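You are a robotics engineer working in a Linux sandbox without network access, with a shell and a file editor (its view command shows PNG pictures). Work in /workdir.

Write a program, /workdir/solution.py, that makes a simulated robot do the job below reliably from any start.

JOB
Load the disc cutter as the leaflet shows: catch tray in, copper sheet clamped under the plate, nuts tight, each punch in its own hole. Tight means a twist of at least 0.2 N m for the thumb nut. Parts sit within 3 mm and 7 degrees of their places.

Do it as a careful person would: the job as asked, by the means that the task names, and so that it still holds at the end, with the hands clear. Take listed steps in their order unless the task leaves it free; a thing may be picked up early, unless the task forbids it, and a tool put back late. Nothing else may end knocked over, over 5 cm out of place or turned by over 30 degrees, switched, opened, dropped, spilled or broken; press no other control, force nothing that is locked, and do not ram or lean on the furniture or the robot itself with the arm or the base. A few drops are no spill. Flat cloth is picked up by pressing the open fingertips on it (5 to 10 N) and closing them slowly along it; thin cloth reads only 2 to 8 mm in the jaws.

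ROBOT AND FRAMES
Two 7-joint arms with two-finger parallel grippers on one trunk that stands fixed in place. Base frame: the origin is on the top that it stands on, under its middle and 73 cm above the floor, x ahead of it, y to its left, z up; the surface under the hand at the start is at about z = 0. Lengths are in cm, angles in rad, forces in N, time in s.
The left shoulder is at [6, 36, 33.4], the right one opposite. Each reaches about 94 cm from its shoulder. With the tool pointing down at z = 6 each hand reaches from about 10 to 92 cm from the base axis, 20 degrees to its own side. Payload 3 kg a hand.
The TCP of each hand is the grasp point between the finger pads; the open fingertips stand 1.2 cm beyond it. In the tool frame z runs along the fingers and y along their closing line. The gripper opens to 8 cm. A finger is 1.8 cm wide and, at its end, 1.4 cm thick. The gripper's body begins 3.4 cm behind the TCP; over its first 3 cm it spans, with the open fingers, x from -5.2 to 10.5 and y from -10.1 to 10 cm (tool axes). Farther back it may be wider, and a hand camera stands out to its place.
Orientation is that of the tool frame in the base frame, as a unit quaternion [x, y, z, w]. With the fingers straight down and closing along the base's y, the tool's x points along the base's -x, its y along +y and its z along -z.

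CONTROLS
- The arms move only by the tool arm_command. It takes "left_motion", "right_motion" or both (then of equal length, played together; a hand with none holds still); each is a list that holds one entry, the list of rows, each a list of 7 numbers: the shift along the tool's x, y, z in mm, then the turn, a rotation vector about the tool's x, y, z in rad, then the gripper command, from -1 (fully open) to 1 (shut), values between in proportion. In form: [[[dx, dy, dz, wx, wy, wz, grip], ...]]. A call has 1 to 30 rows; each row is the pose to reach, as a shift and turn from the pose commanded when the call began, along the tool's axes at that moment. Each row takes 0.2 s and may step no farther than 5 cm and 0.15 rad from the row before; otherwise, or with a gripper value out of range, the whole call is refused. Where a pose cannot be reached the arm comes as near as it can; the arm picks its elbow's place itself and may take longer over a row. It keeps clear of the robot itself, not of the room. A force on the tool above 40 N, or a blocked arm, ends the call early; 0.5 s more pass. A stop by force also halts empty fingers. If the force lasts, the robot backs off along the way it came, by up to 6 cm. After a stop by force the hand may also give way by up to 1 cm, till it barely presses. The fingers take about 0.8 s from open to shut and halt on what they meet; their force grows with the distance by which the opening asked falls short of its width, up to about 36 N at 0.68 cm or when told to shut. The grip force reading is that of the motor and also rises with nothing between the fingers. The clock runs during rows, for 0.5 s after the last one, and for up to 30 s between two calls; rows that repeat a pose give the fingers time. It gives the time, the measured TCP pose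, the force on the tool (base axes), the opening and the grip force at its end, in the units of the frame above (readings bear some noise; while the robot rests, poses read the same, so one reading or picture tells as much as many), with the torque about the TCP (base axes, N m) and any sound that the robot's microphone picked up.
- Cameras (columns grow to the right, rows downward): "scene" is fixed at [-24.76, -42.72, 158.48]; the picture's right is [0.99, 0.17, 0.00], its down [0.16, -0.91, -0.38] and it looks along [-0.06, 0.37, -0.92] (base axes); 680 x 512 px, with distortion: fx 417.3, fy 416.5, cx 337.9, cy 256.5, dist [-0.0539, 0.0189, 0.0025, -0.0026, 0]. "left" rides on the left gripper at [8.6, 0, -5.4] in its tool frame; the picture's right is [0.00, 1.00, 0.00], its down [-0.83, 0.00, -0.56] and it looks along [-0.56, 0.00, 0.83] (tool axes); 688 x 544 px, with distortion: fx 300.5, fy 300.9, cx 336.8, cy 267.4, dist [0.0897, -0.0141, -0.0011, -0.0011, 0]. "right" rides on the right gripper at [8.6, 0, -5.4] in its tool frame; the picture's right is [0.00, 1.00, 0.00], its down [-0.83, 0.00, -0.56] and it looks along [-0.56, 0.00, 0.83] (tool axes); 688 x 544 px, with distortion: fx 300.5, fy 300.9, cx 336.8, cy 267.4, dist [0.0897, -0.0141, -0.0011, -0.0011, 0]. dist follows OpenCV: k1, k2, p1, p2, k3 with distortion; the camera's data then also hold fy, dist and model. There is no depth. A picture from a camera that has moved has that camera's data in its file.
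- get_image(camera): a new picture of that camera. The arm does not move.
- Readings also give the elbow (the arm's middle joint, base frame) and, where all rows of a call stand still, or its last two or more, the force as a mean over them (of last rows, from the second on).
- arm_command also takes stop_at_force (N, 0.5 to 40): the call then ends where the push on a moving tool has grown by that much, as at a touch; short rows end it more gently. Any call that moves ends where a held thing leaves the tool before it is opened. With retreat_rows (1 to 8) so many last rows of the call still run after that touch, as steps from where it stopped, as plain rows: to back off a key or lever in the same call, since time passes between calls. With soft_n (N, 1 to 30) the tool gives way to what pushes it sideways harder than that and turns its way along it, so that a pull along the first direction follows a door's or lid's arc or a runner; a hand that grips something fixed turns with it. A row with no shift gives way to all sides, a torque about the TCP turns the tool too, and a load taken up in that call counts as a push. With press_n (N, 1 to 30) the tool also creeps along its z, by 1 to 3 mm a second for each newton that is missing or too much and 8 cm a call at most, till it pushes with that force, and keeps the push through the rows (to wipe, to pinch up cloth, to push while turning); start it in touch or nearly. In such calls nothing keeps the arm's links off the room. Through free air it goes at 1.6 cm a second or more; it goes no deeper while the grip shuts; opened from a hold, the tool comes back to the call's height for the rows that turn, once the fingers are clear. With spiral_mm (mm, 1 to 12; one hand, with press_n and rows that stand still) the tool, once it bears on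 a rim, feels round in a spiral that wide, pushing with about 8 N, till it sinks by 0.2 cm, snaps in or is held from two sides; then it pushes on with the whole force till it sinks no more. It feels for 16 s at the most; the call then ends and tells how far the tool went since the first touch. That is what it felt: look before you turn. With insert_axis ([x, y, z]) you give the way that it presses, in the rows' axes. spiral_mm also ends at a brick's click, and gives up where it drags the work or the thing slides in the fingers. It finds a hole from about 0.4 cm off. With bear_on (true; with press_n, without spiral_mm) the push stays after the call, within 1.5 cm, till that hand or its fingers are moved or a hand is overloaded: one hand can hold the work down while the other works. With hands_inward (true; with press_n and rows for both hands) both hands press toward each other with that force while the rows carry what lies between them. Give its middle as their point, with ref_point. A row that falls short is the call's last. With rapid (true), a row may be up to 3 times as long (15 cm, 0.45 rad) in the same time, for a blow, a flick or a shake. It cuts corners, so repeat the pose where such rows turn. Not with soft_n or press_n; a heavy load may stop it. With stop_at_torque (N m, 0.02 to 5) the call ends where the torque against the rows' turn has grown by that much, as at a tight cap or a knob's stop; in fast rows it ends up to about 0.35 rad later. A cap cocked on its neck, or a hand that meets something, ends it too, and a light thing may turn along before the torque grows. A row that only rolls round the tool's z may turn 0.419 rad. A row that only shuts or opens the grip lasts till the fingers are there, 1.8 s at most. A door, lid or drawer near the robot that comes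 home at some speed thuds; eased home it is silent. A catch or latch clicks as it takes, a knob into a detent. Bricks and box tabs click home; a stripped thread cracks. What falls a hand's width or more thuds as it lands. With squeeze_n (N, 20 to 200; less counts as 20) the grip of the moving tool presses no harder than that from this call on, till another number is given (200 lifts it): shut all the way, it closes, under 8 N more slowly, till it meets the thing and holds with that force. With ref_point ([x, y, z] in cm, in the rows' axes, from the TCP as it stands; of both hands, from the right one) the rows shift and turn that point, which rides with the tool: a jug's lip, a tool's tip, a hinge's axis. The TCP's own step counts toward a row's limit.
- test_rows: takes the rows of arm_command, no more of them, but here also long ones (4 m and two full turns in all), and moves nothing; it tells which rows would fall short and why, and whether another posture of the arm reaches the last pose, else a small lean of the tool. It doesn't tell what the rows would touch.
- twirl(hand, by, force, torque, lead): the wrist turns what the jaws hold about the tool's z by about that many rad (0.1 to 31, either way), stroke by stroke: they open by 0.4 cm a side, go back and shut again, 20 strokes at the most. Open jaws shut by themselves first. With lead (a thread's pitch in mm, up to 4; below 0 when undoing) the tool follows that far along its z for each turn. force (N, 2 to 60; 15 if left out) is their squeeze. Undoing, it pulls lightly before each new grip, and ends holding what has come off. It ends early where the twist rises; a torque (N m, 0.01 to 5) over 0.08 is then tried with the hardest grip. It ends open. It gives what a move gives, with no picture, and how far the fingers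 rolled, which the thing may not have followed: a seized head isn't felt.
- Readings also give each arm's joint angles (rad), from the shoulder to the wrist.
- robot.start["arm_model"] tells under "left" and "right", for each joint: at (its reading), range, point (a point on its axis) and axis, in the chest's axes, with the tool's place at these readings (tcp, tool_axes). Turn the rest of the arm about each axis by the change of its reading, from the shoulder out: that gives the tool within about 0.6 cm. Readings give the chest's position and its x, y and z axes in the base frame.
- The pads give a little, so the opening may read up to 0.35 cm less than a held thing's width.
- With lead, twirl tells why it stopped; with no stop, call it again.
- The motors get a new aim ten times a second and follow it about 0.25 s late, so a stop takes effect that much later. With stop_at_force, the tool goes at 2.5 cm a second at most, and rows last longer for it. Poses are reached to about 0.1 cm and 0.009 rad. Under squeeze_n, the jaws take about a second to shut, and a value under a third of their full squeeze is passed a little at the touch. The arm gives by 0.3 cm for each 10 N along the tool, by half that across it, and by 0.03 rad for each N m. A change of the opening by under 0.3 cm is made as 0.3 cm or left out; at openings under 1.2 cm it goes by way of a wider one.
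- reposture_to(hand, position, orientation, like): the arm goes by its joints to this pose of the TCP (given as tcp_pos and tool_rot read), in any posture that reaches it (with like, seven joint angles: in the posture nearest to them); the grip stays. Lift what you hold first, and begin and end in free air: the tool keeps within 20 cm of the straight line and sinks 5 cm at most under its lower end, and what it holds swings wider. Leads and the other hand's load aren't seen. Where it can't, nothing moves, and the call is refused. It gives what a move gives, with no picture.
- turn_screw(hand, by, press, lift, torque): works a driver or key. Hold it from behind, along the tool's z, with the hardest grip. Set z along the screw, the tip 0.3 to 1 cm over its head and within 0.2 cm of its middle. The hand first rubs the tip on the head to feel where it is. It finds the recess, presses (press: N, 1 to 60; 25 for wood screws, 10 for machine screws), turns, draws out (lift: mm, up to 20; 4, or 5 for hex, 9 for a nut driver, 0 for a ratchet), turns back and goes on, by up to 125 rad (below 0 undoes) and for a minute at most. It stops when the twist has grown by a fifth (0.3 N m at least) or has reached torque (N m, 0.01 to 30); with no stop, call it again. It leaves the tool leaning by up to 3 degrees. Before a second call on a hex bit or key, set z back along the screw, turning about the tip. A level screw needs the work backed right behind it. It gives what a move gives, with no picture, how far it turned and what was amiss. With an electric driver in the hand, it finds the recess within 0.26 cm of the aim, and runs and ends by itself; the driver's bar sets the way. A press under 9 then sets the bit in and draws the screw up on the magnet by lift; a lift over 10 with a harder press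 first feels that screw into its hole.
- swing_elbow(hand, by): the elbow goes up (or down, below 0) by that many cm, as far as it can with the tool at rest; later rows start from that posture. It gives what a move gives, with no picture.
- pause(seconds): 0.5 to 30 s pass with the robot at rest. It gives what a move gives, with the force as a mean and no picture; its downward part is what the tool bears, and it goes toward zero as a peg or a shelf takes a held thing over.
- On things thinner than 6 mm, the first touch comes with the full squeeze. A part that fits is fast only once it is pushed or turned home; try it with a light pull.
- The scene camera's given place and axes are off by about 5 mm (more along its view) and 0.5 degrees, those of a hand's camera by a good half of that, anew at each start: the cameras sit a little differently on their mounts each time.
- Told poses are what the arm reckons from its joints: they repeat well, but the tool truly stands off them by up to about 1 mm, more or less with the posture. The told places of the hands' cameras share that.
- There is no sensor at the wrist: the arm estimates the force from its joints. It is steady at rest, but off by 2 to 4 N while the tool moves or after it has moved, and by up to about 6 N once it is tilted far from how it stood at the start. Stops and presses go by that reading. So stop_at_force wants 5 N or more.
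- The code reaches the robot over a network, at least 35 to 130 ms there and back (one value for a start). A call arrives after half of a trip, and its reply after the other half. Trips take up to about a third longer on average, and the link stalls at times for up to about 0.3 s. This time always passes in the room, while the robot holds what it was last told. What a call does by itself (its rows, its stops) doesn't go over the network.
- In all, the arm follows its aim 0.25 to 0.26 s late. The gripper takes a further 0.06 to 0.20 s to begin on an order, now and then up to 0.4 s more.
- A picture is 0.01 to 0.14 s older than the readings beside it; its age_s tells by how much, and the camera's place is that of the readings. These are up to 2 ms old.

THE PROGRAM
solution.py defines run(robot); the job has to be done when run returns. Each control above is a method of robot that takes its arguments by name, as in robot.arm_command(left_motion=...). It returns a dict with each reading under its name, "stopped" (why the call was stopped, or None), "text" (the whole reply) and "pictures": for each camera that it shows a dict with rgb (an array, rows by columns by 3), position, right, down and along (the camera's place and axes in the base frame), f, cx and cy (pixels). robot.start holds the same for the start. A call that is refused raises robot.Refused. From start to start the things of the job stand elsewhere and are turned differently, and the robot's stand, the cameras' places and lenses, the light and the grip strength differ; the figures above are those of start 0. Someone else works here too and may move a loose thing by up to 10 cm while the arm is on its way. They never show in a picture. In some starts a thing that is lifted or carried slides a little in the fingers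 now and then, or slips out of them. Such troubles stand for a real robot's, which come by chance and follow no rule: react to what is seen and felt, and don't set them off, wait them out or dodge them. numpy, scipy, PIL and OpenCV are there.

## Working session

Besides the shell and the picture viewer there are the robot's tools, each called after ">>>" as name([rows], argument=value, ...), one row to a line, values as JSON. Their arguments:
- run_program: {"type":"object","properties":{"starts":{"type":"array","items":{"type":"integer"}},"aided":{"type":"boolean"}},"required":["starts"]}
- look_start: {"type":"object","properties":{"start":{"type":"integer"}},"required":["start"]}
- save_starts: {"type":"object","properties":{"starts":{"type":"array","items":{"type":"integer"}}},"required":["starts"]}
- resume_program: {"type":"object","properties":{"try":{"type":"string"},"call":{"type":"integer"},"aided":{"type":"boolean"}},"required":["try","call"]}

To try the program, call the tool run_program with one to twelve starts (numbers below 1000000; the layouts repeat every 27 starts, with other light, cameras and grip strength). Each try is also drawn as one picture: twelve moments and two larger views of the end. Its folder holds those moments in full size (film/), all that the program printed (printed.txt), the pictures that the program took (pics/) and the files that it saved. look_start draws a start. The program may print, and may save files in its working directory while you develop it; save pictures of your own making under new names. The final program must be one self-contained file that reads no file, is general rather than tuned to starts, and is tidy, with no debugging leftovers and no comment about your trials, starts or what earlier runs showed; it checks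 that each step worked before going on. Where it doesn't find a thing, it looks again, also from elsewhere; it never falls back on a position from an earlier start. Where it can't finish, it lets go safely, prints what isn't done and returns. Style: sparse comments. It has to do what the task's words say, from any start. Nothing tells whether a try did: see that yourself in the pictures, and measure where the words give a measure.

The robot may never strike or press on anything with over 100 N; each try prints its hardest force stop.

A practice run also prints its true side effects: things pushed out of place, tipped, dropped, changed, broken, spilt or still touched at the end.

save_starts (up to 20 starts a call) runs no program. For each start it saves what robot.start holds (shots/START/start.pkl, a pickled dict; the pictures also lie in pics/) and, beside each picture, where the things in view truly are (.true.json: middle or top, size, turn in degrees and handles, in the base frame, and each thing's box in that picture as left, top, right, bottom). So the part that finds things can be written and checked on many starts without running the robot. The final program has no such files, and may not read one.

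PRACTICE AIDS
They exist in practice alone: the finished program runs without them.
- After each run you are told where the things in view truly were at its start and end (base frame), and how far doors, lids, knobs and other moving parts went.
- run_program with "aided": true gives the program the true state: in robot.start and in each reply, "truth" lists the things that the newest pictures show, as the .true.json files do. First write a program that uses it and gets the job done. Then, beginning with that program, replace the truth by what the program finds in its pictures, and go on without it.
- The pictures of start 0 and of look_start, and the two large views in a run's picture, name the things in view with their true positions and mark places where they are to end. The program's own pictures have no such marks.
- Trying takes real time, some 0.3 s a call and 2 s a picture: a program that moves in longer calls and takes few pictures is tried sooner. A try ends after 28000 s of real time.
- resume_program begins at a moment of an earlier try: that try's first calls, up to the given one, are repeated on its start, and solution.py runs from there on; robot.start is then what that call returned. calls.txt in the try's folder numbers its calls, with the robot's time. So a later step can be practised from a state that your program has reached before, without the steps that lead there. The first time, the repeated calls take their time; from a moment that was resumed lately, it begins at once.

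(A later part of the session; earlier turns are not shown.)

```bash
cd /workdir; cat src/i_job.py; cat lib.py tdry.py; cat z_debug.py
```

```text
# ---------------------------------------------------------------- the job

REST = {'left': pose((46, 40, 45), tool_axes(0)), 'right': pose((38, -50, 40), tool_axes(0))}
OVERVIEWS = (((37, -2, 33), 0, 20), ((30, 8, 36), 0, 15), ((40, -18, 36), 20, 15))
SURVEY = (((2, 26, 30), 0, 20), ((14, 25, 30), 0, 8), ((-6, 9, 30), 180, 12), ((-8, -6, 26), 90, 5),
          ((3, 0, 15), 0, 0), ((0, 1, 15), 90, 0), ((-3, 0, 15), 180, 0))
SEARCH = (((0, 12, 22), 0, 5), ((20, 30, 32), -30, 0), ((-14, 0, 24), 135, 5), ((4, 30, 24), 150, 10), ((6, 2, 22), 45, 10))
ENTRY = {TRAY: 2.0, SHEET: STUD_TOP - DIE_TOP, PLATE: STUD_TOP - SHEET_TOP, NUT: NUT_DROP}
THREAD_PITCH, SNUG, TIGHT = 1.25, 0.03, 0.3


class Job:
    def __init__(self, robot):
        self.link = Link(robot)
        self.left, self.right = arms = [Arm(self.link, name) for name in HANDS]
        self.left.other, self.right.other = self.right, self.left
        self.bench = Bench(trunk_of(arms))
        self.chooser = Chooser(self.bench, arms[::-1])
        self.arm, self.held, self.grip, self.tight = self.right, None, None, False
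        for arm in arms:
            arm.rest = self.planner(arm).postures(REST[arm.name][None, None])[0][0]

    # ---- moving and looking

    def planner(self, arm):
        return Planner(arm, arm.other, arm.other.joints, self.bench, [self.held])

    def park(self, arm):
        if np.abs(arm.joints - arm.rest).max() > 0.05 and not self.planner(arm).travel(arm.rest):
            raise Trouble(f'the {arm.name} arm found no way back')

    def go(self, arm, posture):
        self.park(arm.other)
        self.arm = arm
        return self.planner(arm).travel(posture)

    def view_from(self, tools, *arms):
        """A list with the view from the first of these tool poses that an arm gets to, or an empty one."""
        for arm in arms or (self.arm, self.arm.other):
            for posture in Planner(arm, arm.other, arm.other.rest, self.bench).lookouts(tools)[:3]:
                if self.go(arm, posture):
                    arm.jaws(8)
                    return [arm.look()]
        return []

    def tour(self, stations):
        views = []
        for arm in (self.arm, self.arm.other):
            for (x, y, z), yaw, lean in stations:
                tools = [self.bench.board @ pose((x + dx, arm.side * (y - dy), z + dz), tool_axes(-arm.side * yaw, lean))
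                         for dx, dy, dz in ((0, 0, 0), (0, 0, 3), (3, 3, 3), (-4, 3, 3), (6, 6, 3), (10, 6, 3))]
                views += self.view_from(tools, arm)
        return views

    def close_views(self, part):
        """Views of a part from two sides; those of a lying punch face its ends."""
        along = math.degrees(math.atan2(part.T[1, 2], part.T[0, 2])) if tilt_of(part.T) > 10 else 0
        views = []
        for direction in (0, 180) if part.size and tilt_of(part.T) > 45 else (45, 135):
            views += self.view_from([pose(part.middle, tool_axes(along + direction + off, lean)) @ pose(-back * Z)
                                     for off in (0, 30, -30, 60, -60, 180) for lean in (-12, 8) for back in (10, 14)])
        return views

    def first_look(self):
        for arm in (self.left, self.right):
            arm.move(moved(arm.tool, max(1, 37 - arm.tool[2, 3]) * Z), pace=3)
        views = []
        for place, yaw, lean in OVERVIEWS:
            views += self.view_from([pose(place, tool_axes(yaw, lean))], self.right)
            if views and self.bench.find_board(views):
                return views
        raise Trouble('the work board was not found')

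    def survey(self):
        """Find everything that is not in its seat."""
        bench = self.bench
        views = (self.first_look() if bench.board is None else []) + self.tour(SURVEY)
        if not bench.find_cutter(views):
            views += self.tour(SEARCH)
            if not bench.find_cutter(views):
                raise Trouble('the cutter was not found')
        for lens in (self.left.lens, self.right.lens):
            if not lens.mount.any():
                fit(CUTTER, bench.cutter.T, [view for view in views if view.lens is lens], LEVEL, (12, 8, 5, 3, 2, 2), lens=lens)
        bench.track_cutter(views, LEVEL)
        bench.board = fit(BOARD, bench.board, views, LEVEL, (5, 3))
        bench.find_surroundings(views)
        near = nearest_views(views, bench.cutter.middle)
        for part in bench.parts:
            if part.T is not None and not part.done:
                part.done = part.tried and bench.check_seat(part, near)
                part.T = part.T if part.done else None
        bench.find_parts(views)
        if any(part.T is None for part in bench.parts):
            views += self.tour(SEARCH)
            bench.find_parts(views)
        doubtful = [part for part in bench.parts if part.T is not None and not part.done
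                    and (part.score < 0.5 or tilt_of(part.T) > (1 if part.size or part.shape is NUT else 20))]
        for part in doubtful:
            views += self.close_views(part)
        for part in doubtful:
            part.T = None
        if doubtful:
            bench.find_parts(views)
        if bench.sheet.home is None:
            bench.sheet.home = bench.sheet.T

    # ---- taking and putting

    def hold(self, T):
        """Note the pose that the held part has now."""
        self.held.T = T
        self.grip.tool = inverse(T) @ self.arm.tool
        self.arm.load = apply(inverse(self.grip.tool), self.held.shape.points[::2])

    def reach_for(self, arm, part, grip, end):
        """Bring the open jaws around the part."""
        bench, hover = self.bench, end.T @ grip.approach @ pose(-HOVER * Z)
        if not (self.go(arm, end.posture) and arm.reaches(end.T @ grip.approach)):
            self.chooser.barred.append((arm, hover))
            return False
        arm.jaws(grip.opening)
        part.T, views = end.T, []
        for _ in range(2):
            views.append(arm.look())
            if not bench.track(part, views):
                raise Trouble(f'the {part.name} is not where it was')
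            if len(views) == 1 and apart(part.T, end.T)[0] > 0.8:
                return False
            tool = part.T @ grip.approach
            if apart(tool, arm.tool)[0] > 0.07 and not arm.ease(*[tool @ pose(-4 * Z), tool][len(views) - 1:]):
                self.chooser.barred.append((arm, hover))
                raise Trouble(f'the fingers did not get around the {part.name}')
        return True

    def take(self, move):
        arm, part, grip = move.arm, move.part, copy.copy(move.grip)
        if not self.reach_for(arm, part, grip, move.pick):
            return False
        arm.jaws(0, squeeze_n=grip.squeeze)
        if part.size:
            same = min(self.bench.punches, key=lambda punch: abs(punch.size - 0.04 - arm.width))
            if arm.width > 0.7 and not same.done:
                part.T, same.T = same.T, part.T
                part, grip.width = same, same.size
        if abs(arm.width - grip.width + 0.05) > 0.25:
            raise Trouble(f'the jaws did not shut properly on the {part.name}')
        gripped = inverse(arm.tool) @ part.T @ grip.tool
        squared = pose(gripped[:3, 3] * [1, 0, 1], swing_onto(gripped[:3, 1], Y) @ gripped[:3, :3])
        self.held, self.grip, part.tried = part, grip, False
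        self.hold(arm.tool @ squared @ inverse(grip.tool))
        way = [T @ self.grip.tool for T in self.chooser.way_out(part, part.T)]
        if not arm.ease(way[0], way[-1], force=18):
            raise Trouble(f'the {part.name} did not come free')
        return True

    def sight(self, final):
        """Measure how the part sits in the fingers, and where the cutter is."""
        arm, part, bench = self.arm, self.held, self.bench
        views = [arm.look()]
        if arm.width < self.grip.width - 0.5:
            raise Trouble(f'the {part.name} is no longer in the fingers')
        T = arm.tool @ inverse(self.grip.tool)
        steady = fit(part.shape, T, views, (0.08, 0.03, 0.04, 0.3, 2, 0.3), (4, 3, 2), frame=arm.tool)
        starts = [arm.tool @ pose(shift, turn(Y, tilt)) @ inverse(self.grip.tool)
                  for shift, tilt in ((0 * X, 0), (0.7 * X, 0), (-0.7 * X, 0), (0.7 * Z, 0), (0 * X, 15), (0 * X, -15))]
        fits = [fit(part.shape, T, views, (0.8, 0.04, 0.8, 0.5, 15, 0.5), HOMING, frame=arm.tool) for T in starts]
        scores = [agreement(part.shape, T, views)[0] - 0.1 * (T is not steady) for T in [steady] + fits]
        if max(scores) < 0.25:
            raise Trouble(f'the {part.name} does not show in the fingers')
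        self.hold(([steady] + fits)[np.argmax(scores)])
        if final and not bench.track_cutter(views, reaches=(6, 4, 3, 2)):
            raise Trouble('the cutter is not where it was')

    def lower(self, goal, final):
        """Bring the part down from just above the goal; True if it got there."""
        arm, part = self.arm, self.held
        tool = goal @ self.grip.tool

        def short():
            return arm.tool[2, 3] - tool[2, 3]

        if final and part is self.bench.tray:
            front, _, home = (T @ self.grip.tool for T in run_in(part, goal, final)[-3:])
            if arm.ease(front, pace=0.15) and (arm.ease(home, pace=0.25) or apart(arm.tool, home)[0] < 0.4):
                return True
            arm.ease(front, force=12)
            return False
        arm.ease(moved(tool, -(0.02 if part is self.bench.sheet else 0.12) * Z), pace=0.12, force=7)
        if final and short() > 0.35 and part is not self.bench.sheet:
            arm.wait(3, press_n=10, spiral_mm=3, insert_axis=(-arm.tool[2, :3]).tolist())
        return short() < 0.45

    def put(self, end, goals, final):
        """Set the held part down at the end that was planned, or at another goal if it has slid."""
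        arm, part, bench = self.arm, self.held, self.bench
        entry = (ENTRY.get(part.shape, PLATE_TOP - SHEET_TOP) if final else 0.6) + 0.6
        planned, failures = self.grip.tool, 0
        self.sight(False)
        for _ in range(10):
            if end is None or not all(np.less(apart(planned, self.grip.tool), (0.3, 5))):
                goals = self.chooser.seats(part) if final else goals
                end, planned = self.chooser.place_end(arm, part, self.grip, goals, final, bench.parts), self.grip.tool
                if end is None:
                    break
            if not self.go(arm, end.posture):
                break
            frame = inverse(bench.cutter.T)
            for look in range(4):
                self.sight(final)
                goal = bench.cutter.T @ frame @ end.T
                above = run_in(part, goal, final)[0] @ pose((entry - HOVER) * Z) @ self.grip.tool
                correction = apart(arm.tool, above)
                steady = all(np.less(apart(planned, self.grip.tool), (0.3, 5)))
                if not steady or not arm.ease(above) or look and correction[0] < 0.2 and correction[1] < 1.5:
                    break
            end.T = goal
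            if steady and apart(arm.tool, above)[0] < 0.2 and self.lower(goal, final):
                return self.release()
            arm.ease(run_in(part, goal, final)[0] @ planned, force=15)
            failures += steady
            if failures == 3:
                break
        raise Trouble(f'the {part.name} could not be set down where it should go')

    def release(self):
        arm, part = self.arm, self.held
        part.T = arm.tool @ inverse(self.grip.tool)
        self.held, arm.load = None, np.zeros((0, 3))
        arm.jaws(min(self.grip.width + 1.0, 8))
        arm.ease(arm.tool @ pose(-HOVER * Z), force=12)

    def inspect(self):
        """A view of the whole cutter from its front."""
        bench = self.bench
        tools = [bench.cutter.T @ pose((x, y, z), tool_axes(yaw, 0))
                 for yaw in (0, 25, -25, 180) for x, y, z in ((2, 0, 16), (2, -4, 16), (5, -6, 18))]
        views = self.view_from(tools)
        if not views or not bench.track_cutter(views):
            raise Trouble('the cutter could not be checked')
        return views

    def carry_out(self, move):
        if not self.take(move):
            return
        part, bench = self.held, self.bench
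        part.tried = move.final
        self.put(move.place if part is move.part or not move.final else None, move.goals, move.final)
        if move.final:
            part.done = bench.check_seat(part, self.inspect())
            found = part.done or part.score > 0.5
        else:
            part.T = bench.levelled(part, part.T)
            found = bench.track(part, [self.arm.look()])
        if not found:
            raise Trouble(f'the {part.name} did not stay where it was put')

    # ---- the nuts

    def screw(self, nut, torque):
        """Turn a nut down its stud till it takes this torque."""
        bench, grip = self.bench, Grip(pose(1.6 * Z, tool_axes(0)), 2 * NUT_RADIUS, play=1.4)
        ends = [(self.chooser.pick_end(arm, nut, grip, bench.parts), arm) for arm in (self.right, self.left)]
        end, arm = min((e for e in ends if e[0]), key=lambda e: e[0].cost + (e[1] is self.left), default=(None, None))
        if end is None or not self.go(arm, end.posture):
            raise Trouble('no hand gets to a nut on its stud')
        arm.jaws(grip.opening, squeeze_n=200)
        views = [arm.look()]
        if not (bench.track_cutter(views) and bench.check_seat(nut, views)):
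            nut.done = False
            raise Trouble('a nut is not on its stud')
        seat = min(bench.seats(nut), key=lambda T: apart(T, nut.T)[0])
        height = max(nut.T[2, 3] - seat[2, 3], 0) + 1.6
        if not arm.ease(pose(seat[:3, 3] + height * Z, end.T[:3, :3] @ grip.tool[:3, :3])):
            raise Trouble('the fingers did not get around a nut')
        for _ in range(5):
            reply = self.link.call('twirl', hand=arm.name, by=25, force=15, torque=torque, lead=THREAD_PITCH)
            arm.opening = arm.width
            height = arm.tool[2, 3] - seat[2, 3]
            if reply['stopped']:
                break
            if height < 1.6:
                arm.ease(moved(arm.tool, (1.9 - height) * Z))
        arm.ease(arm.tool @ pose(-HOVER * Z), force=12)
        views = [arm.look()]
        down = bench.track_cutter(views) and bench.check_seat(nut, views) and nut.T[2, 3] - self.bench.seats(nut)[0][2, 3] < 0.3
        if not (down and 'twist' in (reply['stopped'] or '')):
            raise Trouble('a nut did not screw down')

    def tighten(self):
        """Both nuts go down before either is tight, or the plate would tip up about the sheet's end."""
        one, two = self.bench.nuts
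        for nut, torque in ((two, SNUG), (one, SNUG), (one, TIGHT), (two, TIGHT), (one, TIGHT)):
            self.screw(nut, torque)
        self.tight = True

    # ---- the whole

    def step(self):
        """Do the next thing that is needed; False when all is done."""
        bench = self.bench
        for stage in ([bench.tray], [bench.sheet], [bench.plate], bench.nuts, bench.punches[::-1]):
< truncated lines 305-311 >
...ing[0].name} ' + ('cannot be taken' if known else 'was not found'))
                self.carry_out(move)
                return True
            if stage is bench.nuts and not self.tight:
                self.tighten()
                return True
        return False

    def clear_hands(self):
        """Put down what is held, open the jaws and rise."""
        arm, part = self.arm, self.held
        if part and arm.width > self.grip.width - 0.5:
            try:
                part.tried = False
                arm.ease(moved(arm.tool, 2 * Z), force=15)
                self.put(None, self.chooser.spots(part, self.chooser.attitudes(part), count=12), False)
            except Trouble:
                if arm.width > self.grip.width - 0.5:
                    arm.ease(moved(arm.tool, (1.4 - arm.tool[2, 3]) * Z), pace=0.2, force=6)
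        self.held, arm.load = None, np.zeros((0, 3))
        if arm.opening == 0:
            arm.jaws(min(arm.width + 1.2, 8))
        if arm.tool[2, 3] < 14:
            back = arm.tool @ pose(-4 * Z)
            arm.ease(back, moved(back, max(14 - back[2, 3], 1) * Z), force=12)

    def undone(self):
        names = [part.name for part in self.bench.parts if not part.done]
        return [f'{name} not in place' for name in names] + ['nuts not tight'] * (not self.tight)

    def work(self):
        troubles, known = 0, False
        for _ in range(70):
            try:
                if not known:
                    self.clear_hands()
                    self.survey()
                    known = True
                if not self.step():
                    break
            except Trouble as trouble:
                print(f'Looking again: {trouble}.')
                troubles, known = troubles + 1, False
                if troubles > 10:
                    break


def run(robot):
    job = Job(robot)
    job.work()
    try:
        job.clear_hands()
        job.park(job.arm)
    except Trouble as trouble:
        print(f'While leaving: {trouble}.')
    print('Not done: ' + ', '.join(job.undone()) + '.' if job.undone() else 'The disc cutter is loaded.')
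import glob, pickle, sys, time
for f in sorted(glob.glob('/workdir/src/[a-z]_*.py')): exec(compile(open(f).read(), f, 'exec'))
def data(s):
    d = pickle.load(open(sorted(glob.glob(f'/workdir/runs/*_start{s}/data.pkl'))[-1], 'rb'))
    mounts = {h: Lens() for h in HANDS}
    vs = []
    for k in d['shots']:
        v = View(k['picture'], mounts[k['hand']], k['tool'], k['width']); v.tag, v.hand = k['tag'], k['hand']; vs.append(v)
    return vs, d['truth']
def sheet_of(ims, cols, sc=1.0, f='/workdir/v.png'):
    ims = [cv2.resize(i, None, fx=sc, fy=sc, interpolation=cv2.INTER_AREA if sc < 1 else cv2.INTER_CUBIC) for i in ims]
    ims = [np.dstack([i] * 3) if i.ndim == 2 else i for i in ims]
    while len(ims) % cols: ims.append(np.zeros_like(ims[0]))
    cv2.imwrite(f, np.vstack([np.hstack(ims[i:i + cols]) for i in range(0, len(ims), cols)])[:, :, ::-1])
def crop(v, P, size=200, sc=2, marks=None):
    u = v.project(np.array(P, float)); M = np.array([[-sc, 0, size / 2 + sc * u[0]], [0, -sc, size / 2 + sc * u[1]]])
    im = cv2.warpAffine(v.rgb, M, (size, size), flags=cv2.INTER_CUBIC)
    if marks is not None:
        for p in v.project(marks) @ M[:, :2].T + M[:, 2]: cv2.circle(im, tuple(np.clip(p, -9, 9999).round().astype(int).tolist()), 1, (0, 255, 255), -1)
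    return im
def phys(run, f='phys.pkl'):
    d = pickle.load(open(glob.glob(f'/workdir/runs/{run}*/{f}')[0], 'rb'))
    mounts = {h: Lens() for h in HANDS}; vs = []
    for k in d['shots']:
        v = View(k['picture'], mounts[k['hand']], k['tool'], k['width']); v.tag, v.hand, v.truth = k['tag'], k['hand'], k.get('truth'); vs.append(v)
    return vs
def lab(im, t):
    im = np.ascontiguousarray(im); cv2.putText(im, t, (5, 20), 0, 0.7, (0, 255, 255), 2); return im

def ortho(v, C, x0, x1, y0, y1, z, ppc, img=None):
    xs = np.arange(x1, x0, -1 / ppc); ys = np.arange(y1, y0, -1 / ppc)
    P = np.stack([*np.meshgrid(xs, ys, indexing='ij'), np.full((len(xs), len(ys)), z)], -1)
    uv = v.project(apply(C, P)).astype(np.float32)
    return cv2.remap(v.rgb if img is None else img, uv, None, cv2.INTER_CUBIC)
def get(tr, n): return [t for t in tr if n in t['name']]
def cutter_of(tr): return pose(np.array(get(tr, 'cutter base')[0]['centre']) * [1, 1, 0])
def calibrated(s):
    vs, tr = data(s); C = cutter_of(tr)
    for h in HANDS:
        hv = [v for v in vs if v.hand == h and v.tag in ('die', 'survey')]
        if hv: fit(CUTTER, C, hv, (1, 1, .01, .05, .05, 3), (12, 8, 5, 3, 2, 2), lens=hv[0].lens)
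    return vs, tr, C
SIZES = {'ten': 1.0, 'twelve': 1.2, 'fourteen': 1.4, 'sixteen': 1.6, 'nineteen': 1.9, 'twenty-two': 2.2}
def shape_of(t):
    n = t['name']
    return PUNCHES[SIZES[n.split()[0]]] if 'punch' in n else {'catch tray': TRAY, 'copper sheet': SHEET, 'guide plate': PLATE, 'thumb nut': NUT}.get(n)
def rough(t):
    sh = shape_of(t); return pose(t['centre'], turn(Z, t['yaw'] + 90)) @ pose(-sh.middle)
def overlay(v, sh, T, size=400, sc=2, others=()):
    e, o = sh.edges(T, v, others); return crop(v, apply(T, sh.middle), size, sc, apply(T, e[:, 0]))
def trunk_solids():
    t = [rod(pose(), 5, 0, 7.5), rod(pose((-4, 0, 0)), 3, 0, 110)]
    for y in (36, -36): T = pose((6, y, 0)); t += [rod(T, 8, 0, 28), Solid(T, (-16, -9.5, 0), (3.5, 9.5, 5))]
    return t
def compare(bench, tr, quiet=True):
    out = []
    for p in bench.parts:
        ts = [t for t in tr if shape_of(t) is p.shape]
        if p.T is None: out.append(f'MISSING {p.name}'); continue
        if not ts: continue
        t = min(ts, key=lambda t: np.linalg.norm(p.middle - t['centre'])); e = p.middle - t['centre']
        dt = tilt_of(p.T) - t['tilt']; dy = 0
        if p.shape in (TRAY, PLATE, SHEET): dy = (heading(p.T) - t['yaw'] - 90 + 180) % 360 - 180
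        if p.shape is SHEET: dy = (dy + 90) % 180 - 90
        bad = np.linalg.norm(e) > 0.3 or abs(dt) > 4 or abs(dy) > 2
        if bad or not quiet: out.append(f"{'BAD ' if bad else ''}{p.name} e{e.round(2).tolist()} tilt {tilt_of(p.T):.0f}/{t['tilt']} dy {dy:.1f} s{getattr(p, 'score', 0):.2f}")
        elif p.size and t['tilt'] > 45: out.append(f'{p.name} top->{p.T[:2, 2].round(1).tolist()} at x{(p.middle - bench.board[:3, 3])[0]:.0f}')
    return out
class FakeRobot:
    class Refused(Exception): pass
    def __init__(s): s.start = pickle.load(open('/workdir/shots/13/start.pkl', 'rb'))
def job_from(state):
    j = Job(FakeRobot()); b = j.bench
    b.board, b.leaflet, b.cutter.T = state['board'], state['leaflet'], state['cutter']; b.cloth = [Solid(T, -h, h) for T, h in state['cloth']]
    for p, (T, d) in zip(b.parts, state['parts']): p.T, p.done = T, d
    b.sheet.home = b.sheet.T
    return j
def lean_of(T): return f'y{math.degrees(math.atan2(-T[1, 0], -T[0, 0])):.0f} l{math.degrees(math.asin(np.clip(T[2, 0], -1, 1))):.0f}'
def dry(j, verbose=True):
    b = j.bench; out = []
    def carry_out(m):
        t = time.time() - j.t0
        if verbose or not m.final or m.cost > 3.5 or t > 8: out.append(f"{m.part.name} {m.arm.name[0]} {'' if m.final else 'ASIDE' + str((m.place.T[:3, 3] - b.board[:3, 3]).round().tolist()) + ' T%d' % tilt_of(m.place.T)} c{m.grip.cost:.1f}+{m.pick.cost:.1f}+{m.place.cost:.1f} {lean_of(m.pick.T @ m.grip.tool)}>{lean_of(m.place.T @ m.grip.tool)} {t:.0f}s")
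        m.part.T, m.part.done = m.place.T, m.final; j.t0 = time.time()
    j.carry_out = carry_out; j.tight = True; j.t0 = time.time()
    try:
        for _ in range(30):
            if not j.step(): break
        else: out.append('LOOP')
    except Trouble as e: out.append(f'TROUBLE {e} {time.time() - j.t0:.0f}s')
    return out
def why(j, part, n=6, grips=None):
    b = j.bench; rows = []
    loose = [o for o in b.parts if o is not part and o.T is not None and not o.done]
    for g in grips or grips_for(part):
        for T in likenesses(part, part.T):
            tools = np.array([T @ g.approach @ pose(-k * Z) for k in (HOVER, 3, 0)])
            if tools[0, 2, 2] > -0.15: continue
            body, fing = carried(tools, HAND_BODY).reshape(-1, 3), carried(tools, finger_points(g.opening)).reshape(-1, 3)
            th = b.things(part, *loose)
            c = dict(tb=gap(body, th) - .45, tf=gap(fing, th) - .12, sb=gap(body, b.supports()) - .35, sf=gap(fing, b.supports()) - .1, rb=gap(body, b.room()) - .7, rf=gap(fing, b.room()) - .4, trunk=min(gap(body, b.trunk), gap(fing, b.trunk)) - 2)
            for o in loose: c[o.name] = float(room_beside(tools, g.opening, o.solids()).min())
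            rows.append((min(v for k, v in c.items() if ' ' not in k), c, g, tools))
    rows.sort(key=lambda r: -r[0])
    for m, c, g, tools in rows[:n]:
        w = [round(float(Planner(a, a.other, a.other.rest, b, [part] + loose).postures(tools[None])[1][0]), 1) for a in (j.left, j.right)]
        print('   ', lean_of(tools[0]), 'grip', g.tool[:3, 3].round(2), (inverse(g.tool) @ g.approach)[1, 2:].round(2), {k: round(float(v), 2) for k, v in c.items() if v < 0.3}, 'ik L/R', w)
exec(open('lib.py').read())
v=sys.argv[1]=='v'
for s in map(int,sys.argv[1+v:]):
    t=time.time(); out=dry(job_from(pickle.load(open(f'bench{s}.pkl','rb'))),v); print(s,f'{time.time()-t:.0f}s',*out,sep='\n    ',flush=True)


import pickle, time, traceback
D = dict(n=0, truth=[], views=[], t0=time.process_time())
SIZES = {'ten': 1.0, 'twelve': 1.2, 'fourteen': 1.4, 'sixteen': 1.6, 'nineteen': 1.9, 'twenty-two': 2.2}
def shape_of(t):
    n = t['name']
    return PUNCHES[SIZES[n.split()[0]]] if 'punch' in n else {'catch tray': TRAY, 'copper sheet': SHEET, 'guide plate': PLATE, 'thumb nut': NUT, 'disc cutter base': CUTTER}.get(n)
def say(*a):
    with open('log.txt', 'a') as f: print(f"[{D['n']} {D.get('t', 0):.0f}s cpu{time.process_time() - D['t0']:.0f}]", *a, file=f)
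def r2(v, n=2): return np.round(np.asarray(v, float), n).tolist()
def err(p):
    if p.T is None: return f'{p.name}: none'
    ts = [t for t in D['truth'] if shape_of(t) is p.shape]
    s = f'{p.name} at{r2(p.middle - D["job"].bench.board[:3, 3], 1)} tilt {tilt_of(p.T):.0f} s{p.score:.2f}'
    if not ts: return s
    t = min(ts, key=lambda t: np.linalg.norm(p.middle - t['centre']))
    s += f' ERR{r2(p.middle - t["centre"])} truetilt {t["tilt"]}'
    if p.shape in (TRAY, PLATE, SHEET, CUTTER): s += f' dyaw {(heading(p.T) - t["yaw"]) % 180 - 90:.1f}'
    return s
_call = Link.call
def call(self, name, **kw):
    D['n'] += 1
    try: r = getattr(self.robot, name)(**kw)
    except self.robot.Refused as e:
        say('REFUSED', name, str(e)[:150]); raise
    if 'truth' in r and name == 'get_image': D['truth'] = r['truth']
    if 'time_s' in r: D['t'] = r['time_s']
    if r.get('stopped') or name == 'twirl' or 'spiral_mm' in kw:
        a = D['job'].arm.name
        say('  stop', name, {k: v for k, v in kw.items() if k in ('stop_at_force', 'torque', 'press_n')}, '|', (r['stopped'] or '')[:110], '| tcp', r2(np.array(r[a + '_tcp_pos']) - D['job'].bench.board[:3, 3]) if D['job'].bench.board is not None else '', 'F', r[a + '_contact_force'], 'w', r[a + '_width'],
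            [l[:150] for l in r['text'].splitlines() if not l.startswith(('left_', 'right_', 'chest', 'time_s', 'stopped'))][:3])
    if name == 'test_rows' and 'fall short' in r['text']: say('  test_rows', r['text'][:200])
    class Fake:
        def __getattr__(s, n): return lambda **k: r
    real, self.robot = self.robot, Fake()
    try: return _call(self, name, **kw)
    finally: self.robot = real
Link.call = call
_look = Arm.look
def look(self):
    v = _look(self); v.n = D['n']; j = D['job']; b = j.bench
    D['views'].append(dict(n=D['n'], hand=self.name, tool=v.tool, width=v.width, mount=self.lens.mount.copy(), white=self.lens.white, truth=D['truth'], tag=traceback.extract_stack()[-2].name,
        held=j.held and b.parts.index(j.held), grip=j.held and j.grip.tool, joints=(j.left.joints, j.right.joints),
        state=dict(board=b.board, leaflet=b.leaflet, cutter=b.cutter.T, cloth=[(c.T, c.half) for c in b.cloth], parts=[(p.T, p.done) for p in b.parts])))
    return v
Arm.look = look
def wrap(cls, name, after, before=None):
    f = getattr(cls, name)
    def g(self, *a, **k):
        if before: before(self, *a, **k)
        r = f(self, *a, **k); after(self, r, *a, **k); return r
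    setattr(cls, name, g)
def after_survey(j, r):
    b = j.bench; say('SURVEY', err(b.cutter), 'leaflet', None if b.leaflet is None else r2((inverse(b.board) @ b.leaflet)[:2, 3], 1))
    seen = {}
    for v in D['views'][-30:]:
        for t in v['truth']:
            if shape_of(t): seen[(t['name'], tuple(np.round(np.array(t['centre']) / 2)) if 'nut' in t['name'] else 0)] = t
    keep, D['truth'] = D['truth'], list(seen.values())
    for p in b.parts:
        if not p.done: say('   ', err(p))
    D['truth'] = keep
wrap(Job, 'survey', after_survey)
def lean_of(T): return f'yaw {math.degrees(math.atan2(-T[1, 0], -T[0, 0])):.0f} lean {math.degrees(math.asin(np.clip(T[2, 0], -1, 1))):.0f}'
wrap(Job, 'carry_out', lambda j, r, m: say('  ->', 'DONE' if m.part.done else 'not done', err(m.part)),
     lambda j, m: say('MOVE', m.part.name, m.arm.name, 'final' if m.final else 'aside' + str(r2(m.place.T[:3, 3] - j.bench.board[:3, 3], 1)), f'cost {m.grip.cost:.1f}+{m.pick.cost:.1f}+{m.place.cost:.1f}', 'pick', lean_of(m.pick.T @ m.grip.tool), 'place', lean_of(m.place.T @ m.grip.tool), 'grip', r2(m.grip.tool[:3, 3]), r2((inverse(m.grip.tool) @ m.grip.approach)[1, 2:], 2)))
wrap(Bench, 'track', lambda b, r, p, v: say('  track', err(p)))
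wrap(Bench, 'check_seat', lambda b, r, p, v: say('  seat', r, err(p), 'rel', r2((inverse(b.cutter.T) @ p.T)[:3, 3])))
def before_sight(j, final): D['g'] = j.grip.tool
def after_sight(j, r, final):
    p = j.held; d = inverse(j.grip.tool) @ D['g']
    say('  sight', err(p), 'change', r2((inverse(j.grip.tool) @ pose(p.shape.middle) - inverse(D['g']) @ pose(p.shape.middle))[:3, 3]), f'{math.degrees(rotvec(d[:3, :3])[1]):.1f}', 'w', j.arm.width, '| cutter', err(j.bench.cutter).split('ERR')[-1] if final else '')
wrap(Job, 'sight', after_sight, before_sight)
wrap(Job, 'lower', lambda j, r, g, f: say('  lower', r, 'short', r2(j.arm.tool[:3, 3] - (g @ j.grip.tool)[:3, 3]), 'F', r2(j.arm.read('contact_force'), 1)))
wrap(Planner, 'travel', lambda p, r, g: r or say('  NO WAY', p.arm.name, r2(p.arm.joints), r2(g)))
_init = Job.__init__
def init(self, robot):
    D['job'] = self; _init(self, robot)
Job.__init__ = init
_tinit = Trouble.__init__
def tinit(self, *a): say('TROUBLE', *a); Exception.__init__(self, *a)
Trouble.__init__ = tinit
_run = run
def run(robot):
    try: _run(robot)
    finally:
        pickle.dump(dict(views=D['views'], start={k: v for k, v in robot.start.items() if k not in ('pictures',)}), open('views.pkl', 'wb')); say('END'); print(D['n'], 'calls', len(D['views']), 'pictures', D.get('t'), 's, cpu', round(time.process_time() - D['t0']))
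```

```bash
cd /workdir; cat src/c_view.py src/d_fit.py
```

```text
# ---------------------------------------------------------------- pictures

class Lens:
    """What is learnt about a hand camera: the correction to its mount, and how the bare bench looks in it."""

    def __init__(self):
        self.mount, self.white = np.zeros(6), None


class View:
    """One picture of a hand camera."""

    def __init__(self, picture, lens, tool, width):
        axes = np.array([picture['right'], picture['down'], picture['along']], float).T
        self.told = pose(picture['position'], Rotation.from_matrix(axes).as_matrix())
        self.lens, self.tool, self.width, self.tints = lens, tool, width, {}
        self.focal = np.array([picture['f'], picture.get('fy', picture['f'])], float)
        self.centre = np.array([picture['cx'], picture['cy']], float)
        self.dist = np.array(picture.get('dist', np.zeros(5)), float)
        self.rgb = np.asarray(picture['rgb'], np.uint8)
        self.free = np.zeros(self.rgb.shape[:2], np.uint8)
        self.free[4:int(self.centre[1] + 0.78 * self.focal[1]), 4:-4] = 1
        for side in (1, -1):
            finger = (FINGER + Y * width / 2) * [1, side, 1]
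            for part in (finger[:, 2] >= -0.7, finger[:, 2] <= -0.7):
                hull = cv2.convexHull(self.project(apply(tool, finger[part])).round().astype(np.int32))
                cv2.fillConvexPoly(self.free, hull, 0)
                cv2.polylines(self.free, [hull], True, 0, 8 if lens.mount.any() else 20)
        smooth = cv2.GaussianBlur(self.rgb.astype(np.float32), (0, 0), 0.7)
        if lens.white is None:
            bench = self.project(np.stack(np.meshgrid(np.arange(8, 45), np.arange(-45, 45), 0), -1).reshape(-1, 3))
            colours = sample(smooth, bench[self.shows(bench)])
            lens.white = np.median(colours[colours.sum(1) > np.percentile(colours.sum(1), 55)], 0)
        self.balanced = (smooth + 4) / (lens.white + 4)
        patch = cv2.blur(self.balanced[10:300], (1, 3))
        self.noise = np.median(np.linalg.norm(np.gradient(patch, axis=1), axis=2) / np.sqrt(patch.mean(2) + 0.05))

    def shows(self, pixels):
        return sample(self.free, pixels, cv2.INTER_NEAREST) > 0

    def tint(self, name):
        """How much each pixel looks like the named material, from 0 to 1."""
        if name not in self.tints:
            tone = np.log(cv2.GaussianBlur(self.balanced, (0, 0), 0.7))
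            light, red, blue = tone.sum(2) / 3, tone[..., 0] - tone[..., 1], tone[..., 2] - tone[..., 1]
            if name == 'green':
                value = ramp(red, -0.1, -0.2) * ramp(blue, 0.15, 0.05)
            elif name == 'blue':
                value = ramp(red, -0.08, -0.16) * ramp(blue, 0.12, 0.22)
            elif name == 'red':
                value = ramp(red + blue, 0.25, 0.5) * ramp(red, 0.25, 0.4)
            elif name == 'copper':
                value = ramp(red, 0.2, 0.33) * ramp(red + blue, 0.4, 0.25)
                value = np.maximum(value, ramp(light, 0.22, 0.36))
            elif name == 'brass':
                value = ramp(blue, -0.16, -0.32) * ramp(red, 0.36, 0.26)
            else:
                size = int(np.clip(3.2 * self.focal[0] / (self.eye[2] - 3), 25, 110))
                around = cv2.morphologyEx(tone[..., 1], cv2.MORPH_CLOSE, np.ones((size, size), np.uint8))
                on_board = ramp(cv2.blur(self.tint('green'), (size, size)), 0.2, 0.4)
                on_board *= ramp(np.abs(red + 0.02), 0.22, 0.12) * ramp(np.abs(blue - 0.05), 0.24, 0.14)
                grey = np.maximum(ramp(np.abs(red - 0.08), 0.32, 0.22), ramp(light, -1.25, -1.55) * ramp(red, 0.3, 0.2))
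                sunk = ramp(around - tone[..., 1], 0.3, 0.7) * grey * ramp(blue, 0.3, 0.2)
                value = np.maximum(on_board, sunk) * ramp(light, -0.3, -0.65)
            self.tints[name] = value.astype(np.float32)
        return self.tints[name]

    def camera(self, mount=None):
        mount = self.lens.mount if mount is None else mount
        return self.told @ twisted(mount)

    @property
    def eye(self):
        return self.camera()[:3, 3]

    def project(self, points, mount=None):
        """Pixels of points; those behind or far beside the camera land outside the picture."""
        camera = self.camera(mount)
        x, y, z = np.tensordot(camera[:3, :3].T, points - camera[:3, 3], (1, -1))
        depth = np.maximum(z, np.sqrt(x * x + y * y) / 2 + 1e-6)
        x, y = x / depth, y / depth
        k1, k2, p1, p2, k3 = self.dist
        r = x * x + y * y
        scale = 1 + r * (k1 + r * (k2 + r * k3))
        return np.stack([(x * scale + 2 * p1 * x * y + p2 * (r + 2 * x * x)) * self.focal[0] + self.centre[0],
                         (y * scale + p1 * (r + 2 * y * y) + 2 * p2 * x * y) * self.focal[1] + self.centre[1]], -1)


def sample(image, pixels, mode=cv2.INTER_LINEAR):
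    """Values of an image at an array of pixels; zero outside."""
    flat = np.asarray(pixels, np.float32).reshape(-1, 2)
    padded = np.zeros((len(flat) // 128 + 1, 128, 2), np.float32)
    padded.reshape(-1, 2)[:len(flat)] = flat
    values = cv2.remap(image, padded, None, mode).reshape((-1,) + image.shape[2:])
    return values[:len(flat)].reshape(np.shape(pixels)[:-1] + image.shape[2:])



# ---------------------------------------------------------------- fitting shapes to pictures

def strokes(corners, step=0.3):
    """Samples along a closed line, each as a point and a second one just beyond it."""
    closed = np.concatenate([corners, corners[:1]])
    run = np.r_[0, np.cumsum(np.linalg.norm(np.diff(closed, axis=0), axis=1))]
    at = np.linspace(0, run[-1], max(14, round(run[-1] / step)), endpoint=False)[:, None] + [0.05, 0.06]
    return np.stack([np.interp(at, run, coordinate) for coordinate in closed.T], -1)


def circle(radius, z, y=0.0):
    angles = np.linspace(0, 2 * np.pi, 32, endpoint=False)
    return np.c_[radius * np.cos(angles), y + radius * np.sin(angles), np.full(32, z)]


def rectangle(x0, x1, y0, y1, z):
    return np.array([(x0, y0, z), (x1, y0, z), (x1, y1, z), (x0, y1, z)], float)


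class Shape:
    """A thing's solids, the convex bodies whose outline shows in its tint, and the edges marked on it."""

    def __init__(self, blocks, bodies=(), marks=(), tint=None, step=0.3):
        self.blocks, self.tint = blocks, tint
        self.bodies = [np.concatenate(body) for body in bodies]
        self.marks = np.concatenate([strokes(mark, step) for mark in marks] + [np.zeros((0, 2, 3))])
        self.points = np.concatenate([block.surface() for block in blocks])
        self.middle = (self.points.min(0) + self.points.max(0)) / 2

    def solids(self, T):
        return [block.placed(T) for block in self.blocks]

    def outline(self, T, view):
        camera = inverse(view.camera()) @ T

        def flat(points):
            local = apply(camera, points)
            return (view.focal * local[:, :2] / np.maximum(local[:, 2:], 0.5)).astype(np.float32)

        rims = [body[cv2.convexHull(flat(body), returnPoints=False)[:, 0]] for body in self.bodies]
        found = [np.zeros((0, 2, 3))]
        for rim in rims:
            edges = strokes(rim, 0.25)
            for other in (flat(other) for other in rims if other is not rim):
                edges = edges[[cv2.pointPolygonTest(other, p, True) < -1 for p in flat(edges[:, 0]).tolist()]]
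            found.append(edges)
        return np.concatenate(found)

    def edges(self, T, view, others=()):
        """The samples of its edges that the view shows, in its own frame, and which lie on the outline."""
        outline = self.outline(T, view)
        edges = np.concatenate([outline, self.marks])
        outer = np.arange(len(edges)) < len(outline)
        points = apply(T, edges[:, 0])
        seen = view.shows(view.project(points))
        raised = points + 0.1 * np.sign(edges[:, 0, 2:] - 0.5) * T[:3, 2]
        seen[~outer] &= ~hidden(raised[~outer], view.eye, self.solids(T))
        seen &= ~hidden(points, view.eye, others)
        return edges[seen], outer[seen]


def nearest_edges(view, edges, outer, tint, reach):
    """For each sample: the best edge within reach across it, the normal, its offset in pixels and its weight."""
    pixels = view.project(edges)
    along = unit(pixels[:, 1] - pixels[:, 0])
    normal = along[:, ::-1] * [1, -1]
    step = 0.5 if reach < 9 else 1.0
    offsets = np.arange(-reach - 2, reach + 2.01, step)
    line = pixels[:, :1] + offsets[:, None] * normal[:, None]
    profile = sum(sample(view.balanced, line + k * along[:, None]) for k in (-1, 0, 1)) / 3
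    change = np.linalg.norm(np.gradient(profile, step, axis=1), axis=2) / np.sqrt(profile.mean(2) + 0.05)
    fitting = view.shows(line).astype(float)
    if tint:
        inside = sample(view.tint(tint), line - 2.5 * normal[:, None])
        outside = sample(view.tint(tint), line + 2.5 * normal[:, None])
        fitting *= np.where(outer[:, None], 0.3 + 0.7 * ramp(inside - outside, -0.1, 0.4), 1)
    peak = (change >= np.roll(change, 1, 1)) & (change >= np.roll(change, -1, 1)) & (np.abs(offsets) <= reach)
    merit = peak * fitting * np.sqrt(change) * (1 - 0.5 * (offsets / reach) ** 2)
    best = np.clip(merit.argmax(1), 1, len(offsets) - 2)
    rows = np.arange(len(best))
    a, b, c = (change[rows, best + k] for k in (-1, 0, 1))
    offset = offsets[best] + step * np.clip(0.5 * (a - c) / np.minimum(a - 2 * b + c, -1e-6), -0.5, 0.5)
    weight = (peak * fitting)[rows, best] * ramp(b, 2 * view.noise, 5 * view.noise + 0.01)
    return pixels[:, 0] + offset[:, None] * normal, normal, offset, weight


def agreement(shape, T, views, others=()):
    """The share of the shape's visible edges that the pictures bear out, and how many samples are visible."""
    total, count = 0.0, 0
    for view in views:
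        edges, outer = shape.edges(T, view, others)
        if len(edges) > 3:
            _, _, offset, weight = nearest_edges(view, apply(T, edges), outer, shape.tint, 2)
            total, count = total + (weight * np.exp(-(offset / 1.3) ** 2)).sum(), count + len(edges)
    return total / max(count, 1), count


def fit(shape, T, views, spread, reaches=(6, 3, 2), others=(), frame=None, lens=None):
    """The pose near T whose edges match the views.

    spread gives the likely shift (cm) and turn (degrees) along the frame's axes, by default upright ones at the
    shape's middle. With a lens, the mount of its camera is corrected as well.
    """
    frame = pose(apply(T, shape.middle)) if frame is None else frame
    sigma = np.r_[spread[:3], np.radians(spread[3:]), [0.3] * 3 + [0.006] * 3 if lens else []]
    x = np.r_[np.zeros(6), lens.mount if lens else []]
    local = inverse(frame) @ T

    def posed(x):
        return frame @ twisted(x) @ local

    for reach in reaches:
        found = []
        for view in views:
            edges, outer = shape.edges(posed(x), view, others)
            if len(edges) > 3:
                nearness = np.clip(28 / np.linalg.norm(view.eye - frame[:3, 3]), 1, 1 + max(reach - 2, 0) / 4)
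                found.append((view, edges[:, 0],
                              *nearest_edges(view, apply(posed(x), edges), outer, shape.tint, round(reach * nearness))))
        if not found:
            break

        def misses(x):
            at, mount = posed(x), x[6:] if lens else None
            return np.concatenate([((view.project(apply(at, points), mount) - pixels) * normal).sum(1)
                                   for view, points, pixels, normal, _, _ in found])

        trust, miss = np.concatenate([f[-1] for f in found]), misses(x)
        slope = np.stack([(misses(x + 1e-3 * step) - miss) / 1e-3 for step in np.diag(sigma)], 1)
        change = np.zeros(len(x))
        for scale in np.linspace(reach, max(0.5, reach / 4), 6):
            weight = trust / (1 + ((miss + slope @ change) / scale) ** 2) / (4 * scale ** 2)
            change = -np.linalg.solve(slope.T * weight @ slope + np.eye(len(x)), slope.T * weight @ miss + x / sigma)
        x = x + change * sigma
        if lens:
            lens.mount = x[6:]
    return posed(x)


def hole_marks(z):
    return [circle(size / 2 + 0.015, z, y) for size, y in HOLE_Y.items()]


def block(x0, x1, y0, y1, z0, z1):
    return Solid(pose(), (x0, y0, z0), (x1, y1, z1))


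def cuboid(x0, x1, y0, y1, z0, z1, bevel=0.0):
    layers = [(z0, 1, 1), (z1, 1, 1), (z0 + bevel, 1, 0), (z0 + bevel, 0, 1), (z1 - bevel, 1, 0), (z1 - bevel, 0, 1)]
    return [rectangle(x0 + a * bevel, x1 - a * bevel, y0 + b * bevel, y1 - b * bevel, z)
            for z, a, b in layers[:6 if bevel else 2]]


def punch_shape(size):
    r = size / 2
    body = [circle(r - 0.01, 0), circle(r - 0.01, PUNCH_LENGTH - 0.35), circle(r - 0.15, PUNCH_LENGTH)]
    return Shape([rod(pose(), r, 0, PUNCH_LENGTH)], [body], tint='black')


CUTTER = Shape(
    [block(-2.2, 2.2, -10, 10, 3.2, DIE_TOP), block(3.4, 4, -7, 7, BOARD_TOP, 3.2),
     block(-4, 4, 7, 10.4, BOARD_TOP, 3.2), block(-4, 4, -10.4, -7, BOARD_TOP, 3.2),
     rod(pose(STUD_Y * Y), 0.4, DIE_TOP, STUD_TOP), rod(pose(-STUD_Y * Y), 0.4, DIE_TOP, STUD_TOP)],
    marks=[rectangle(-2.2, 2.2, -10, 10, DIE_TOP), rectangle(-4, 4, -10.4, 10.4, 3.2), *hole_marks(DIE_TOP)])
BOARD = Shape([block(-10, 14, -28, 28, 0, BOARD_TOP)], [[rectangle(-10, 14, -28, 28, BOARD_TOP)]], tint='green')
RACKS = [block(8.2, 11.85, 13.2, 26.9, 0, 2.3), block(8.2, 11.85, -26.9, -13.2, 0, 2.3)]
BATTENS = [block(7.9, 13.1, y - 0.4, y + 0.4, 0, 1.7) for y in (-6.9, 6.9)]
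BATTENS += [block(-6.2, -3.0, y - 0.4, y + 0.4, 0, 2.1) for y in (15, 25)]
CARD = pose((0, 0, 0.5), turn(Y, 30))
LEAFLET = Shape([Solid(CARD, (0, -21, 0), (14, 21, 30))], step=0.6,
                marks=[apply(CARD, rectangle(0, 30, -21, 21, 0)[:, ::-1])])
TRAY = Shape([block(-3.3, 3.3, -6.6, 6.6, 0, 1.6), block(-6, -3.3, -0.8, 0.8, 0, 1.8)],
             [cuboid(-3.3, 3.3, -6.6, 6.6, 0, 1.6, 0.12), cuboid(-6, -3, -0.8, 0.8, 0, 1.8, 0.12)], tint='red')
SHEET = Shape([block(-2.7, 2.7, -7.5, 7.5, 0, 0.1)], [cuboid(-2.7, 2.7, -7.5, 7.5, 0, 0.1)], tint='copper')
PLATE = Shape([block(-2.1, 2.1, -10, 10, 0, 1.2)], [cuboid(-2.1, 2.1, -10, 10, 0, 1.2)],
              [rectangle(-2.1, 2.1, -10, 10, 1.2), *hole_marks(1.1), circle(0.42, 1.1, STUD_Y), circle(0.42, 1.1, -STUD_Y)])
NUT = Shape([rod(pose(), 1.3, 0.4, 1.5), rod(pose(), 0.73, 0, 0.4)],
            [[circle(1.22, 0.42), circle(1.3, 0.5), circle(1.3, 1.44), circle(1.24, 1.5)], [circle(0.73, 0), circle(0.73, 0.5)]],
            [circle(0.43, 1.5), circle(0.43, 0), circle(0.73, 0)], 'brass', 0.2)
PUNCHES = {size: punch_shape(size) for size in HOLE_Y}
```

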